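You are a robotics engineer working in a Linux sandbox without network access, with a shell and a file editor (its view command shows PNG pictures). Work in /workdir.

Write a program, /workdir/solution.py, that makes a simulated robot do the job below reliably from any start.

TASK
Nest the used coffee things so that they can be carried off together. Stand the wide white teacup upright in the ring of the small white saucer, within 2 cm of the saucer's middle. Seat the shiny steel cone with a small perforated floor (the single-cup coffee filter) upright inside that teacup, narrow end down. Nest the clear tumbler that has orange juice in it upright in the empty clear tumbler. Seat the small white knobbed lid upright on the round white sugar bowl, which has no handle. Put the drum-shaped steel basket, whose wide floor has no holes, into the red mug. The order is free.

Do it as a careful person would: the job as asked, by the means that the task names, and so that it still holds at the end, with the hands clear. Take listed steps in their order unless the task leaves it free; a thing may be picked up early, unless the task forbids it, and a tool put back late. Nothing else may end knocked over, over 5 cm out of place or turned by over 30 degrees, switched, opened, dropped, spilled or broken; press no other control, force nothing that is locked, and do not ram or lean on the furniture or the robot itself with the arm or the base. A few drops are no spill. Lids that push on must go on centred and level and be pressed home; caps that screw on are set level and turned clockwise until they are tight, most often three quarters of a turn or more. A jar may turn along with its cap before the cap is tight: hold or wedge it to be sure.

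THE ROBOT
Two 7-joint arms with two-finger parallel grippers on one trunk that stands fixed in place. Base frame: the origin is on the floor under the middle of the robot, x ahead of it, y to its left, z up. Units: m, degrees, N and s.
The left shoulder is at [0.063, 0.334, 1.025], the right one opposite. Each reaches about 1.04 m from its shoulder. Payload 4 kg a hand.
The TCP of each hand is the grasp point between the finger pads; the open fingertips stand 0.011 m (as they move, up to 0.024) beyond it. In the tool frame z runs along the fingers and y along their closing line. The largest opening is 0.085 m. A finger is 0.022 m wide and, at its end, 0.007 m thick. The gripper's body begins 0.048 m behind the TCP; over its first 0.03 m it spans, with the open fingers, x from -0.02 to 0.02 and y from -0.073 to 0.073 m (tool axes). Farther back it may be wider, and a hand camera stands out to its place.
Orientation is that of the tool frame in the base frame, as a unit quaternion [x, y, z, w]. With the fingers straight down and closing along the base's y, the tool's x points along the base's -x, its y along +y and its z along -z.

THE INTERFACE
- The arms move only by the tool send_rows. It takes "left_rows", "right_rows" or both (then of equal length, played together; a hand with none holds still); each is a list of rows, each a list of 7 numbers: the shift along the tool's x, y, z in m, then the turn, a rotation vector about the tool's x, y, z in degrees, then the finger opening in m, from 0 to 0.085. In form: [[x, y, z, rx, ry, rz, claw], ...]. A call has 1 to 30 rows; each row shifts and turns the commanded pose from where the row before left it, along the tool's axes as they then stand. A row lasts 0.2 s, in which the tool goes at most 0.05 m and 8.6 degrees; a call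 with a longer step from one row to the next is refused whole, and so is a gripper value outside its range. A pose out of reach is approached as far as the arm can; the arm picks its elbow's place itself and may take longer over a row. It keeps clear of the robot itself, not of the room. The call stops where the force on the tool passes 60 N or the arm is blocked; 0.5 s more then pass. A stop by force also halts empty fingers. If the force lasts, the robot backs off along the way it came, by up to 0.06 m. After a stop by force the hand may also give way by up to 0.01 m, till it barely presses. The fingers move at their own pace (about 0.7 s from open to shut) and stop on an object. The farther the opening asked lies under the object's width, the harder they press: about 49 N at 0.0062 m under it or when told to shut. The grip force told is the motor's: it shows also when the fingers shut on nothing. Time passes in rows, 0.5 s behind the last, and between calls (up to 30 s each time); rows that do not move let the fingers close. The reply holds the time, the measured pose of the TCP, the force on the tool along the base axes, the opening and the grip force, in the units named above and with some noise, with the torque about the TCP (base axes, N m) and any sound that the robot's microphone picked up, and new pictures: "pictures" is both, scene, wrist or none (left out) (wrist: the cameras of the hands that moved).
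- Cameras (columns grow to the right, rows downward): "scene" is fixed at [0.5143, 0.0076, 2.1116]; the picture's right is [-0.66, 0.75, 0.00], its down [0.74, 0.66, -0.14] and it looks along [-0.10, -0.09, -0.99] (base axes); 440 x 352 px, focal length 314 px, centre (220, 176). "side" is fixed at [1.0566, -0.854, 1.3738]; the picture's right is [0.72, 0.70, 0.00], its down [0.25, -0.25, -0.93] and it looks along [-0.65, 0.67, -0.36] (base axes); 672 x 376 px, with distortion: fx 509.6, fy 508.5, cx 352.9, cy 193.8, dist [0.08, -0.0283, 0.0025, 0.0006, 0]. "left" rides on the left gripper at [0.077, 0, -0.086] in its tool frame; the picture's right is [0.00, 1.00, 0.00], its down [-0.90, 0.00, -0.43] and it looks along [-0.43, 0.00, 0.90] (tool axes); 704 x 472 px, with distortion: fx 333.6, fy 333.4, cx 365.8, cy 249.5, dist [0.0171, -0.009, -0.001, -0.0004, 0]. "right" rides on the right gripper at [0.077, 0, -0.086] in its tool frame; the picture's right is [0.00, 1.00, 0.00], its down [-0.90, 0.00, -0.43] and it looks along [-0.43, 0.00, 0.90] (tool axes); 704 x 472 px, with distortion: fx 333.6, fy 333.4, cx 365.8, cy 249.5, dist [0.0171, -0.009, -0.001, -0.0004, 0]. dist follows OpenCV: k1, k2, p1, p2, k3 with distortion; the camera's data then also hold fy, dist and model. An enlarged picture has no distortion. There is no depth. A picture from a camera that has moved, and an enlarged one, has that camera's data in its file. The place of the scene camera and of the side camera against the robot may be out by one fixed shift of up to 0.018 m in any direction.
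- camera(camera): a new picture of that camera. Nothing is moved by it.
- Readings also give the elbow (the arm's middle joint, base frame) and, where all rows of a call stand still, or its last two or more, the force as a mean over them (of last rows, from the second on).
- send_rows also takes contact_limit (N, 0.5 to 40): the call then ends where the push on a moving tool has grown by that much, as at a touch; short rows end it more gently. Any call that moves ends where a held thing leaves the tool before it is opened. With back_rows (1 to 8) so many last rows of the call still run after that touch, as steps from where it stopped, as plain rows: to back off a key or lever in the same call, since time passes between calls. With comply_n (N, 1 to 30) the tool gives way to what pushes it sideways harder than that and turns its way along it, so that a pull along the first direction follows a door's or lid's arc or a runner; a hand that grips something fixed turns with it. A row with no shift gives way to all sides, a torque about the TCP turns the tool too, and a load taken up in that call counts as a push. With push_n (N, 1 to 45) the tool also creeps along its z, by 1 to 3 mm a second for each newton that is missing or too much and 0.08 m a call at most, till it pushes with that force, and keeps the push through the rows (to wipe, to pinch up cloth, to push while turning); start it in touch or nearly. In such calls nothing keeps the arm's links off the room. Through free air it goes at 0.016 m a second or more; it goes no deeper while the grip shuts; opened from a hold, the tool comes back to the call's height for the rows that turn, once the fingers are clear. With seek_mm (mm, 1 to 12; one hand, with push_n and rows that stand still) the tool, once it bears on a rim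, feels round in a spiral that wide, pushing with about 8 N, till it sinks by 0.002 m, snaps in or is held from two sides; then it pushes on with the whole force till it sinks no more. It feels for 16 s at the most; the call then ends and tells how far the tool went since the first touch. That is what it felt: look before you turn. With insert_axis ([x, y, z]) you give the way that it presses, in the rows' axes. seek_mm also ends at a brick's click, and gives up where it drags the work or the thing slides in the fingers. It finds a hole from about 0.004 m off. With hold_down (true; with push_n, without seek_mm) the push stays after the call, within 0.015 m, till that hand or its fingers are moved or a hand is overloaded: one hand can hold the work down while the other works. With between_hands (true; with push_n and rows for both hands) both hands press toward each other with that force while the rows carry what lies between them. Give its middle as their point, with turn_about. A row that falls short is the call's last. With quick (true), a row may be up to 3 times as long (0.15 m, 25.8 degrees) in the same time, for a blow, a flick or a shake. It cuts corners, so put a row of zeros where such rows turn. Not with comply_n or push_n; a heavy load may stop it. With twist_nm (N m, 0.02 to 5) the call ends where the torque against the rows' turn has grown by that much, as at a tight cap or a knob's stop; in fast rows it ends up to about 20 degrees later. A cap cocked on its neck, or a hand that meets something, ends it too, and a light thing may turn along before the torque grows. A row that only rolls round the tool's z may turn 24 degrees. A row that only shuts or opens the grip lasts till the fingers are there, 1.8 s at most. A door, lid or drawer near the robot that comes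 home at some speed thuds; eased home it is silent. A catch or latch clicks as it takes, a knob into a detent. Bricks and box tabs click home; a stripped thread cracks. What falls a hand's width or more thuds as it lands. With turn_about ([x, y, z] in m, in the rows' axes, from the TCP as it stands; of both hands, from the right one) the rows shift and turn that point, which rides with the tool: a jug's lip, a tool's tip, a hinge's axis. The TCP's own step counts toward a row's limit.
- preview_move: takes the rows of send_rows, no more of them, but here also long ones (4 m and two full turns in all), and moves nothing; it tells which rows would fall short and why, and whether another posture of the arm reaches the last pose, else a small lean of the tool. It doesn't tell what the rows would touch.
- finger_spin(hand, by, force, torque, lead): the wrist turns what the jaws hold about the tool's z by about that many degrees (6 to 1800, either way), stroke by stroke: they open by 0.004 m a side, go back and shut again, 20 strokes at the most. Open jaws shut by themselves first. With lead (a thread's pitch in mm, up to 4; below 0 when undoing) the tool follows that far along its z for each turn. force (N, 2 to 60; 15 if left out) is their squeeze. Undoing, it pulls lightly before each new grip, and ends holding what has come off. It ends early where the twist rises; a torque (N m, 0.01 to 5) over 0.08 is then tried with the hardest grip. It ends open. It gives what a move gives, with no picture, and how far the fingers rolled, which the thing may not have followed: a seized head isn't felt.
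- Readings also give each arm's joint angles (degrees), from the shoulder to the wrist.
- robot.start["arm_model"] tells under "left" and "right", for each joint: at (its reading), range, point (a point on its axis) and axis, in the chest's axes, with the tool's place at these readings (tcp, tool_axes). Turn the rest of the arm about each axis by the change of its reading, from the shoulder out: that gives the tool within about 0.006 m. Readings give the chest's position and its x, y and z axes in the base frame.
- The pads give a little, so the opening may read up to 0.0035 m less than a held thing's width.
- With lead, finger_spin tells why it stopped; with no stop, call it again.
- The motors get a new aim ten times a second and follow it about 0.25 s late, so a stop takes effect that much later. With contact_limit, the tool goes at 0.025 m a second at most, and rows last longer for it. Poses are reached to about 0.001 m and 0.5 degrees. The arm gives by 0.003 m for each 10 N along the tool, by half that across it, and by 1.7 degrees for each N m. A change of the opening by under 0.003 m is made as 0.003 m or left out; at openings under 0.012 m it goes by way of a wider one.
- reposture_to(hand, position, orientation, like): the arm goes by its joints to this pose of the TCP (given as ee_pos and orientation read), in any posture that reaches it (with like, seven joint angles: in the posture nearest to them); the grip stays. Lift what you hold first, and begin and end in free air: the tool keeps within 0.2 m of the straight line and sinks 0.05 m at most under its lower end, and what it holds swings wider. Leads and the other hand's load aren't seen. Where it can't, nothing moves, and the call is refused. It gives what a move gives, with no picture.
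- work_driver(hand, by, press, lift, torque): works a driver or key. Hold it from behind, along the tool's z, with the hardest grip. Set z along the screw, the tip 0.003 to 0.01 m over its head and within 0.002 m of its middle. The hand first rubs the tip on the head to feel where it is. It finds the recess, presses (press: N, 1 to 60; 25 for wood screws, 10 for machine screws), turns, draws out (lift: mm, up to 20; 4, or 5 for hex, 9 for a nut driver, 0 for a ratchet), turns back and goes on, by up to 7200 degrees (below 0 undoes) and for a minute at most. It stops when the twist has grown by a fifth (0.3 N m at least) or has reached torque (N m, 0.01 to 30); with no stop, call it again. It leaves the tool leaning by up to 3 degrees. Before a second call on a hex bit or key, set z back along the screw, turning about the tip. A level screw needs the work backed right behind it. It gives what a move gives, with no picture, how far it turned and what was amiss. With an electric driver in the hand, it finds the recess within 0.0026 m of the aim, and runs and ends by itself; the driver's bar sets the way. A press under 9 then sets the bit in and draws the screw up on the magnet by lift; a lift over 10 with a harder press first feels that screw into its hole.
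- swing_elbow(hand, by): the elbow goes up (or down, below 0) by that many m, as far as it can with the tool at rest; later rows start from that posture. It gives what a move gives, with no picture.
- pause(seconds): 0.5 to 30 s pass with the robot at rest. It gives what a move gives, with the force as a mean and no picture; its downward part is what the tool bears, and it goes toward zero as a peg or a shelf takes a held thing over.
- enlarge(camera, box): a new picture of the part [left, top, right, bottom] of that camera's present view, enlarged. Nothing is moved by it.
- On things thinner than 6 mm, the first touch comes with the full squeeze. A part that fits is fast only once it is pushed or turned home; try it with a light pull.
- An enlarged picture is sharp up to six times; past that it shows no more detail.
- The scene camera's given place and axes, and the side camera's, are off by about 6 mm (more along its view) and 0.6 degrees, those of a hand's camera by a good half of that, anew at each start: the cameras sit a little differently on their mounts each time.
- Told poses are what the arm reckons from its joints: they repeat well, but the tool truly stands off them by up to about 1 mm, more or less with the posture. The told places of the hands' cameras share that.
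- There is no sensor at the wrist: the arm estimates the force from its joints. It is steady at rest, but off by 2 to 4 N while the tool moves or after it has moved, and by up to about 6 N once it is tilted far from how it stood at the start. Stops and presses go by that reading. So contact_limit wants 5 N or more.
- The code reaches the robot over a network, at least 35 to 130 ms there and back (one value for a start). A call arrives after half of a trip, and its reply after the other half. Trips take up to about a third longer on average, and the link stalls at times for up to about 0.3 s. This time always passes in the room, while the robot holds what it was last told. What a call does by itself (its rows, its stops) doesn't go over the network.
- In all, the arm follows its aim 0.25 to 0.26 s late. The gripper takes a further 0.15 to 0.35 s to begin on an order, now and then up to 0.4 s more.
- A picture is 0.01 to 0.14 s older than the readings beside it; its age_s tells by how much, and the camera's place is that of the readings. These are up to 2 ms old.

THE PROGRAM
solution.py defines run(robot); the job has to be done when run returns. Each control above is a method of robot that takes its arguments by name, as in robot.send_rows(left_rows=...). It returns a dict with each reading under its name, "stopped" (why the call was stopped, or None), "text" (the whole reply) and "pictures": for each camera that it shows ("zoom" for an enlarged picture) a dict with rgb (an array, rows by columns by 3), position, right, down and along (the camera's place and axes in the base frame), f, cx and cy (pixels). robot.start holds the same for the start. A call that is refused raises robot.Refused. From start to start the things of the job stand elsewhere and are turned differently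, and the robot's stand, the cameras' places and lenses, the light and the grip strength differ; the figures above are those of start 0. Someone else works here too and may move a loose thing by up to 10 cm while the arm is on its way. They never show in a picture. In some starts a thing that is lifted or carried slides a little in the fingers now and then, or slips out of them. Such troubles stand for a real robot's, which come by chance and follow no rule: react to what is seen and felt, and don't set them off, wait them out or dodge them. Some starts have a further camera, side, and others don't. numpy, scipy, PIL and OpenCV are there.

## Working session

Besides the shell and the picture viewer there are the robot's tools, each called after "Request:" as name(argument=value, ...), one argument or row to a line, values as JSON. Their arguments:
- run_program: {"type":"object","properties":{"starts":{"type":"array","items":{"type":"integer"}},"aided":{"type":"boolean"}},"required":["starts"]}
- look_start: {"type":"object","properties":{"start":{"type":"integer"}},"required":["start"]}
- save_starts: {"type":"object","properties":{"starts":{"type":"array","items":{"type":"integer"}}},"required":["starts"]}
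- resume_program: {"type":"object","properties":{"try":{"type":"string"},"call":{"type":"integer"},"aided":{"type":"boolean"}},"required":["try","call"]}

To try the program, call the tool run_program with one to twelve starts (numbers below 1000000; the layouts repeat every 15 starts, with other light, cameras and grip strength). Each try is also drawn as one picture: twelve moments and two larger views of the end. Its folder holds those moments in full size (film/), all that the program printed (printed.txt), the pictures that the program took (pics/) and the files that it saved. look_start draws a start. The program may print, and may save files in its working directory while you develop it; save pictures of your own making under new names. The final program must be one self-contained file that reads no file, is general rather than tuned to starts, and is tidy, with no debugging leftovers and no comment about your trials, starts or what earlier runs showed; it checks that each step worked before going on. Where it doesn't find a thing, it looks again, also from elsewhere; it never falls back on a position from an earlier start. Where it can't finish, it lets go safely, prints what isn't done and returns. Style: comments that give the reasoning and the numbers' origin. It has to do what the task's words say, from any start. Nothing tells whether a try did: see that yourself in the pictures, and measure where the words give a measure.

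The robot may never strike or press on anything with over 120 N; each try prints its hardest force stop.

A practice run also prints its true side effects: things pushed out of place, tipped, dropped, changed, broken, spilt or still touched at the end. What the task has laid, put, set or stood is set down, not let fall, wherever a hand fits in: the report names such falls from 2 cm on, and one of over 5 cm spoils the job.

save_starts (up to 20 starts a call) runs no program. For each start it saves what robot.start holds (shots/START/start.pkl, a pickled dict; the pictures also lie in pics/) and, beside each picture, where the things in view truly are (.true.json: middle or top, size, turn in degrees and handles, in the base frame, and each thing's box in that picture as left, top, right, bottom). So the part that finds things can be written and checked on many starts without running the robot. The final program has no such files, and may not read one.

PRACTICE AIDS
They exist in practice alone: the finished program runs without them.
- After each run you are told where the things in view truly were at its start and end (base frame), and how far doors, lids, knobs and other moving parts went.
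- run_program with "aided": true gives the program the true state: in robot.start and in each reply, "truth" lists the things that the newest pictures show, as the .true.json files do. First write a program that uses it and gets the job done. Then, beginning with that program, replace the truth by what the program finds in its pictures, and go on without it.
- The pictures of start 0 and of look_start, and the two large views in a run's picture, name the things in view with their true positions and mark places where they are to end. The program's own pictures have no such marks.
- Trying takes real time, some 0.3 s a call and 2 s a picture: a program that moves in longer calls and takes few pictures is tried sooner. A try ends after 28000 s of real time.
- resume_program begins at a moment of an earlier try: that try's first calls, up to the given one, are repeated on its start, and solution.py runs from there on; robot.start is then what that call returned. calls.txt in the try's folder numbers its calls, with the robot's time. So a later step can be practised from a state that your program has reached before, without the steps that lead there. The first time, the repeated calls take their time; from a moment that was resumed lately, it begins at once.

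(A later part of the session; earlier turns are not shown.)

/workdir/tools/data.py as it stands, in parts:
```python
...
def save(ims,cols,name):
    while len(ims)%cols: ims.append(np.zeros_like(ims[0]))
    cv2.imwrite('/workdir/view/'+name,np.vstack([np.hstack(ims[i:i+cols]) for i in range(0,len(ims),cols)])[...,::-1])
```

View /workdir/runs/052_start2007/film.png

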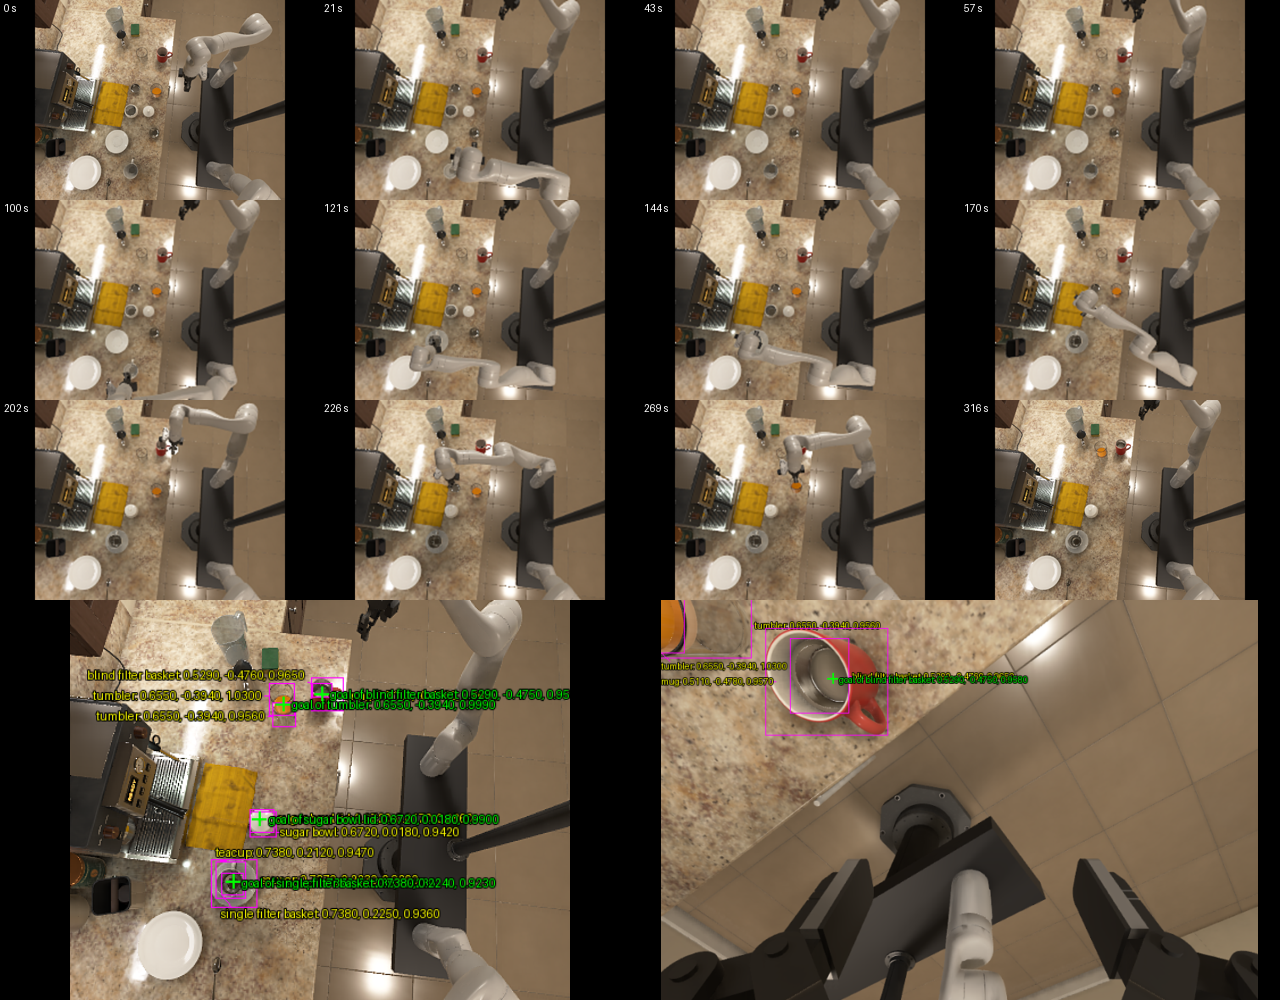

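```bash
cd /workdir && sed -n 750,1048p solution.py
```

```text
        """The TCP's height at which hand and load pass over all that is, or may now be, near the way."""
        load, way = hand.load, np.linspace(hand.tcp, goal, 20)
        # Hand and load reach 0.07 m to the side; they hang by up to 0.024 m or the load's height.
        tops = [thing.top[2] for thing in (self.others(load.kind) if load else self.others())
                if apart(way, thing.foot).min() < thing.shape.radius + 0.07 + SHIFTED]
        hang = max(0.024, hand.tcp[2] - load.foot[2]) if load else 0.024
        return max(tops + [self.counter or 0.0]) + hang + 0.015

    def rise(self, hand, goal):
        """Go straight up, if need be, to the safe height for the way to the goal; returns that height."""
        height = self.safe_height(hand, goal)
        if hand.tcp[2] < height - 0.005:
            hand.move(np.r_[hand.tcp[:2], height], step=0.03)
        return height

    def travel(self, hand, tcp, tool):
        """Go to the point, or to the safe height over it."""
        hand.move(np.r_[tcp[:2], max(tcp[2], self.rise(hand, tcp))], tool)

    def go_mirrored(self, hand, pose, shift=(0.0, 0.0, 0.0)):
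        x, y, z, yaw, pitch = pose
        self.travel(hand, np.array([x, hand.side * y, z]) + shift, tool_frame(hand.side * yaw, pitch))

    def go_beside(self, hand, point, tool, height, ahead):
        """Bring the TCP to that height, with the point that far to the camera's side of the fingers' line."""
        beside = point - ahead * tool[:, 0]
        self.travel(hand, beside + tool[:, 2] * (height - beside[2]) / tool[2, 2], tool)

    def park(self, hand):
        if np.linalg.norm(hand.tcp * [1, hand.side, 1] - PARK[:3]) > 0.02:
            self.go_mirrored(hand, PARK)
        if hand.winding > 20:
            hand.unwind()

    def make_way_for(self, hand):
        """Park the other hand, and this one too if its arm has to be unwound."""
        for each in self.hands:
            if each is not hand or hand.winding > 50:
                self.park(each)

    def eye_for(self, place):
        """The handiest hand to look at the place, and its axes for looking."""
        hand = min(self.hands, key=lambda each: apart(each.shoulder, place) + 0.5 * apart(each.tcp, place))
        self.make_way_for(hand)
        hand.gap_asked = OPEN
        return hand, tool_frame(bearing(place - hand.shoulder) + 180, 20)

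    # -- looking

    def survey(self, shift=(0.0, 0.0, 0.0), views=()):
        """Look over the whole counter with both hands, for all that is missing."""
        views = list(views)
        for hand in self.hands:
            self.make_way_for(hand)
            hand.gap_asked = OPEN
            for pose in SURVEY:
                # A picture from short of its pose is as good: it carries the camera's place.
                with suppress(Setback):
                    self.go_mirrored(hand, pose, shift)
                views.append(hand.view())
        if self.counter is None:
            calibration = calibrate(views)
            if calibration is None:
                return
            mounts, self.counter = calibration
            for hand in self.hands:
                hand.mount = mounts[hand.name]
            for view in views:
                view.set_mount(mounts[view.hand])
        for kind in SHAPES:
            if kind in self.missing:
                self.pick_out(kind, views, *WORKSPACE)

    def pick_out(self, kind, views, middle, reach):
        known = [other for other in self.others(kind) if other.kind not in self.missing]
        thing = search(kind, views, self.counter, middle, reach, known)
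        if thing:
            self.note(thing)

    def look_around(self, kind):
        """Look for a thing from three places over where it last was."""
        last = np.r_[self.things[kind].foot[:2], self.counter + 0.05]
        hand, tool = self.eye_for(last)
        views = []
        # From this height a picture spans 0.13 m to either side of the fingers' line, so two of the
        # three show the thing whichever way it has gone.
        for ahead, aside in ((0.05, 0.04), (0.0, -0.04), (-0.04, 0.04)):
            self.go_beside(hand, last + aside * tool[:, 1], tool, self.counter + 0.24, ahead)
            views.append(hand.view())
        self.pick_out(kind, views, last[:2], (SHIFTED + 0.05,) * 2)

    def locate(self, kind):
        """The thing as last seen. If it is missing, look round its last place, in its host, then everywhere."""
        if kind not in self.given_up:
            if kind in self.missing and kind in self.things:
                self.look_around(kind)
                if kind in self.missing and kind in SEATS:
                    self.inspect(kind)
            for shift in ((-0.04, 0.05, 0.0), (-0.02, -0.05, -0.02)):
                if kind in self.missing:
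                    self.survey(shift)
        if kind in self.missing:
            self.given_up.add(kind)
            raise Setback(f"the {SHAPES[kind].label} is not to be seen")
        return self.things[kind]

    def confirm(self, kind, views, within=0.006):
        """Refine the thing's place from close pictures, which must show it within that distance of the old."""
        thing, score = fit(self.things[kind], views, 0.003)
        # Fingers hide part of it, and nothing else is taken for it this near, so less evidence will do.
        if not convincing(thing, score, 0.7) or apart(thing.foot, self.things[kind].foot) > within:
            self.doubt(kind, "is not where it was")
        self.note(thing)
        return thing

    def check_load(self, hand):
        """Measure how the load hangs; returns the picture, with the load left out of it."""
        view, load = hand.view(), hand.load
        grip = GRIPS[load.kind]
        thing, score = fit_held(hand.in_base(*hand.gripped), view, overlap(load.kind), grip.swing)
        seen = convincing(thing, score, 0.8)
        if not (hand.gap > grip.width - 0.003 if grip.width else seen):
            # The fingers may be inside of it, so they stay narrow till they are up.
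            hand.load, hand.gap_asked = None, min(grip.enter, grip.hold)
            self.note(Thing(load.kind, np.r_[load.foot[:2], self.counter]))
            self.doubt(load.kind, "is no longer in the hand")
        if seen:
            hand.load = load = thing
        outline = [(load.shape.radius, 0.0), (load.shape.radius, load.shape.rings[0][1])]
        view.hide(circles(outline, load.foot[None], load.axis[None], 24).reshape(-1, 3))
        return view

    def inspect(self, kind):
        """Look from two places whether the thing sits in its host, and note what is seen."""
        seat = SEATS[kind]
        host = self.locate(seat.host)
        top = seated(kind, host).top
        hand, tool = self.eye_for(top)
        views = []
        for ahead in (0.01, 0.08):
            self.go_beside(hand, top, tool, top[2] + 0.11, ahead)
            views.append(hand.view())
        # The lid and the upper tumbler cover the rims by which their hosts are known.
        if SHAPES[kind].radius < host.shape.rings[0][0]:
            host = self.confirm(seat.host, views)
        goal = seated(kind, host)
        if kind == "drum":
            # Deep in the mug it shows no clear rings, but it hides the floor.
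            thing = goal
            there = sits = not floor_is_bare(host, views[0])
        else:
            thing, score = fit(goal, views, 0.003, 0.003, 5)
            there = convincing(thing, score)
            sits = (there and apart(thing.foot, goal.foot) < seat.play and thing.tilt < seat.tilt
                    and thing.foot[2] - goal.foot[2] < seat.slack)
        self.done = self.done | {kind} if sits else self.done - {kind}
        if there:
            self.note(thing)
        else:
            self.missing.add(kind)

    # -- handling

    def take(self, hand, kind, stance):
        grip = GRIPS[kind]
        hand.gap_asked = grip.enter
        tcp, tool = grip_pose(self.things[kind], *stance)
        self.travel(hand, tcp + HOVER * UP, tool)
        # The second look, with the fingertips just over the thing's top, shows that it stands still.
        for height, within in ((HOVER, 0.006), (overlap(kind) + 0.012, 0.003)):
            if np.linalg.norm(tcp + height * UP - hand.tcp) > 0.01:
                hand.move(tcp + height * UP, tool, step=0.03)
            tcp, tool = grip_pose(self.confirm(kind, [hand.view()], within), *stance)
        hand.move(tcp + (overlap(kind) + 0.005) * UP, tool)
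        hand.feel(tcp, tool, step=0.004)
        if hand.tcp[2] > tcp[2] + 0.003:
            self.doubt(kind, "was in the fingers' way")
        hand.fingers(grip.hold)
        if grip.width and abs(hand.gap - grip.width) > 0.003:
            hand.fingers(grip.enter)
            self.doubt(kind, "was not between the fingers")
        hand.load = self.things[kind]
        hand.gripped = hand.carried

    def lift(self, hand, goal):
        """Raise the load till it is free, then to its way's height, and see each time that the hold is good."""
        kind, hang = hand.load.kind, hand.tcp[2] - hand.load.foot[2]
        free = hand.tcp[2] + 0.02
        for height, step in ((free, 0.008), (max(free, self.safe_height(hand, goal)), 0.03)):
            hand.move(np.r_[hand.tcp[:2], height], step=step)
            self.check_load(hand)
            if hand.tcp[2] - hand.load.foot[2] - hang > max(0.005, overlap(kind) / 3):
                raise Setback(f"the {SHAPES[kind].label} has slid too far in the fingers")

    def lower(self, hand, foot, tool, start, slack):
        """Lower the load from the height start onto that place by feel; returns whether it came to rest there."""
        firm = GRIPS[hand.load.kind].width
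        hand.move(*hand.pose_for(np.r_[foot[:2], start], tool), step=0.02)
        # A firm hold feels the seat. A soft one would give, so it just goes to the seat's height.
        hand.feel(*hand.pose_for(foot - (slack + 0.003 if firm else 0.0) * UP, tool), step=0.002 if firm else 0.004)
        if abs(hand.load.foot[2] - foot[2]) > slack:
            self.check_load(hand)  # it may only have slid in the fingers
        return abs(hand.load.foot[2] - foot[2]) <= slack

    def work_in(self, hand, foot, tool):
        """If the load has caught inside its host, raise it off the catch, but not out, and lower it anew."""
        slack = SEATS[hand.load.kind].slack
        for shift, turn in HOPS.get(hand.load.kind, ()):
            if hand.load.foot[2] > foot[2] + slack / 3:
                turned = Rotation.from_euler("z", turn, degrees=True).as_matrix() @ tool
                self.lower(hand, foot + shift, turned, foot[2] + slack, slack)

    def put(self, hand, tool):
        kind = hand.load.kind
        seat = SEATS[kind]
        for nudge in NUDGES[:1] + NUDGES:
            # With the host right under the camera, one picture shows both it and the load, and the
            # camera's own error drops out of the step between them.
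            top = self.things[seat.host].top
            self.go_beside(hand, top, tool, hand.pose_for(top + 0.015 * UP, tool)[0][2], CAMERA_IN_TOOL[0] - 0.005)
            host = self.confirm(seat.host, [self.check_load(hand)])
            foot = seated(kind, host).foot + nudge
            self.travel(hand, *hand.pose_for(host.top + nudge, tool))
            if self.lower(hand, foot, tool, host.top[2] + 0.007, seat.slack):
                break
        else:
            raise Setback(f"the {SHAPES[kind].label} did not go into its place")
        if not GRIPS[kind].width:
            # A soft hold has felt no seat, so see that the host is still round it.
            self.confirm(seat.host, [hand.view()])
        self.work_in(hand, foot, tool)
        self.let_go(hand)

    def let_go(self, hand):
        load = hand.load
        hand.fingers(GRIPS[load.kind].enter)
        hand.load = None
        self.note(load)
        hand.move(hand.tcp + (overlap(load.kind) + 0.01) * UP, step=0.01)

    def put_back(self, hand, stance):
        """Set the load down where it came from or, if the arm cannot get there, where it is."""
        origin = self.things[hand.load.kind]
        tool = grip_pose(origin, *stance)[1]
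        self.check_load(hand)
        if apart(hand.load.foot, origin.foot) > 0.02:
            with suppress(Setback):
                self.travel(hand, *hand.pose_for(origin.foot, tool))
            self.check_load(hand)
        foot = np.r_[hand.load.foot[:2], origin.foot[2]]
        self.lower(hand, foot, tool, min(hand.load.foot[2], foot[2] + 0.02), 0.005)
        hand.load = Thing(origin.kind, foot, origin.axis)
        self.let_go(hand)

    def transfer(self, kind):
        host, thing = self.locate(SEATS[kind].host), self.locate(kind)
        if kind in self.done:
            return
        hand, stance, tool = plan(self.hands, thing, host, self.others(kind, host.kind))
        self.make_way_for(hand)
        try:
            self.take(hand, kind, stance)
            self.lift(hand, host.top)
            self.put(hand, tool)
        finally:
            with suppress(Setback):
                if hand.load:
                    self.put_back(hand, stance)
            self.rise(hand, hand.tcp)
        self.inspect(kind)

    def attempt(self, step, *arguments):
        try:
            step(*arguments)
        except Setback as setback:
            print(f"Setback: {setback}.")

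    def work(self):
        self.attempt(self.survey, (0.0, 0.0, 0.0), [hand.view(self.robot.start) for hand in self.hands])
        for _ in range(3):
            for kind, _ in product(SEATS, range(4)):
                if kind not in self.done and not {kind, SEATS[kind].host} & self.given_up:
                    self.attempt(self.transfer, kind)
            # What was done earlier may have been moved since.
            for kind in reversed(SEATS):
                if kind in self.done:
                    self.attempt(self.inspect, kind)
            if all(kind in self.done or {kind, seat.host} & self.given_up for kind, seat in SEATS.items()):
                break
        for hand in self.hands:
            self.attempt(self.park, hand)


def run(robot):
    job = Job(robot)
    job.work()
    for kind, seat in SEATS.items():
        if kind not in job.done:
            print(f"Not done: the {SHAPES[kind].label} is not seated in or on the {SHAPES[seat.host].label}.")
```

```bash
cd /workdir && ls runs/052_start2009/pics | grep png | tr '\n' ' '; echo; ls runs/052_start2007/pics | grep png | tr '\n' ' '; echo; cut -c1-150 runs/052_start2009/calls.txt | sed -n 85,135p
```

```text
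000_left.png 000_right.png 000_scene.png 000_side.png 007_left.png 009_left.png 012_left.png 014_left.png 017_left.png 019_left.png 022_left.png 027_right.png 030_right.png 032_right.png 035_right.png 037_right.png 040_right.png 042_right.png 048_left.png 050_left.png 056_left.png 058_left.png 061_left.png 070_left.png 073_left.png 075_left.png 077_left.png 083_left.png 085_left.png 087_left.png 092_left.png 098_left.png 100_left.png 102_left.png 105_left.png 113_left.png 115_left.png 117_left.png 119_left.png 122_left.png 127_left.png 129_left.png 132_left.png 141_left.png 143_left.png 147_right.png 149_right.png 155_right.png 157_right.png 160_right.png 164_right.png 170_right.png 172_right.png 174_right.png 176_right.png 182_right.png 184_right.png 186_right.png 195_right.png 197_right.png 199_right.png 201_right.png 203_right.png 206_right.png 209_left.png 211_left.png 213_left.png 215_left.png 217_left.png 219_left.png 
000_left.png 000_right.png 000_scene.png 000_side.png 007_left.png 009_left.png 012_left.png 014_left.png 017_left.png 019_left.png 021_left.png 027_right.png 030_right.png 032_right.png 034_right.png 037_right.png 039_right.png 041_right.png 048_left.png 050_left.png 056_left.png 058_left.png 062_left.png 071_left.png 074_left.png 076_left.png 078_left.png 084_left.png 086_left.png 088_left.png 093_left.png 099_left.png 101_left.png 103_left.png 105_left.png 111_left.png 113_left.png 115_left.png 124_left.png 127_left.png 131_right.png 134_right.png 139_right.png 141_right.png 144_right.png 145_right.png 147_right.png 155_right.png 157_right.png 159_right.png 163_right.png 165_right.png 170_right.png 172_right.png 175_right.png 179_right.png 184_right.png 187_right.png 189_right.png 191_right.png 196_right.png 199_right.png 201_right.png 209_right.png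 211_right.png 213_right.png 215_right.png 217_right.png 219_right.png 221_right.png 224_right.png 227_left.png 229_left.png 231_left.png 233_left.png 
85 156.2 s send_rows
86 156.3 s camera
87 157.9 s send_rows
88 159.5 s send_rows
89 161.3 s send_rows
90 162.9 s send_rows
91 164.1 s send_rows
92 166.0 s send_rows
93 166.1 s camera
94 167.3 s send_rows
95 167.4 s camera
96 169.4 s send_rows
97 169.5 s camera
98 172.6 s send_rows
99 172.7 s camera
100 174.7 s send_rows
101 174.8 s camera
102 175.7 s send_rows
103 177.5 s send_rows
104 179.2 s send_rows
105 180.6 s send_rows
106 180.7 s camera
107 182.5 s send_rows
108 182.6 s camera
109 185.3 s send_rows
110 185.3 s camera
111 187.5 s send_rows
112 188.3 s send_rows
113 190.8 s send_rows
114 192.4 s send_rows
115 193.6 s send_rows
116 194.5 s send_rows
117 196.7 s send_rows
118 196.8 s camera
119 198.6 s send_rows
120 198.7 s camera
121 201.7 s send_rows
122 204.9 s send_rows
123 205.7 s send_rows
124 205.8 s camera
125 207.0 s send_rows
126 207.1 s camera
127 208.0 s send_rows
128 209.8 s send_rows
129 211.6 s send_rows
130 212.9 s send_rows
131 213.0 s camera
132 215.3 s send_rows
133 215.4 s camera
134 220.1 s send_rows
135 220.2 s camera
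```

```bash
cd /workdir && python3 - <<'E'
from PIL import Image, ImageDraw
def sheet(run, names, out, cols=4, w=440):
    ims=[]
    for n in names:
        im=Image.open(f'runs/{run}/pics/{n}.png').convert('RGB'); im=im.resize((w,int(w*im.height/im.width)))
        ImageDraw.Draw(im).text((4,4),n,fill=(0,255,0)); ims.append(im)
    h=ims[0].height; rows=-(-len(ims)//cols)
    S=Image.new('RGB',(cols*w,rows*h))
    for i,im in enumerate(ims): S.paste(im,((i%cols)*w,(i//cols)*h))
    S.save(out)
sheet('052_start2009',['102_left','105_left','113_left','115_left','117_left','119_left','122_left','127_left','129_left','132_left','141_left','143_left'],'/tmp/s2009.png')
sheet('052_start2007',['131_right','134_right','139_right','141_right','144_right','145_right','147_right','155_right','157_right','159_right','163_right','165_right'],'/tmp/s2007.png')
E
grep -n "" runs/052_start2009/calls.txt | sed -n 1,3p; head -c 600 runs/052_start2009/pics/105_left.json
```

```text
1:1 5.9 s send_rows
2:2 8.6 s reposture_to
3:3 15.2 s send_rows
{"position": [0.5105, -0.0553, 1.0778], "right": [-0.8646, -0.5024, 0.0036], "down": [-0.4829, 0.8329, 0.2701], "along": [-0.1388, 0.2318, -0.9629], "f": 333.6, "cx": 365.8, "cy": 249.5, "fy": 333.4, "dist": [0.0171, -0.009, -0.001, -0.0004, 0], "model": "radial", "age_s": 0.125}
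```

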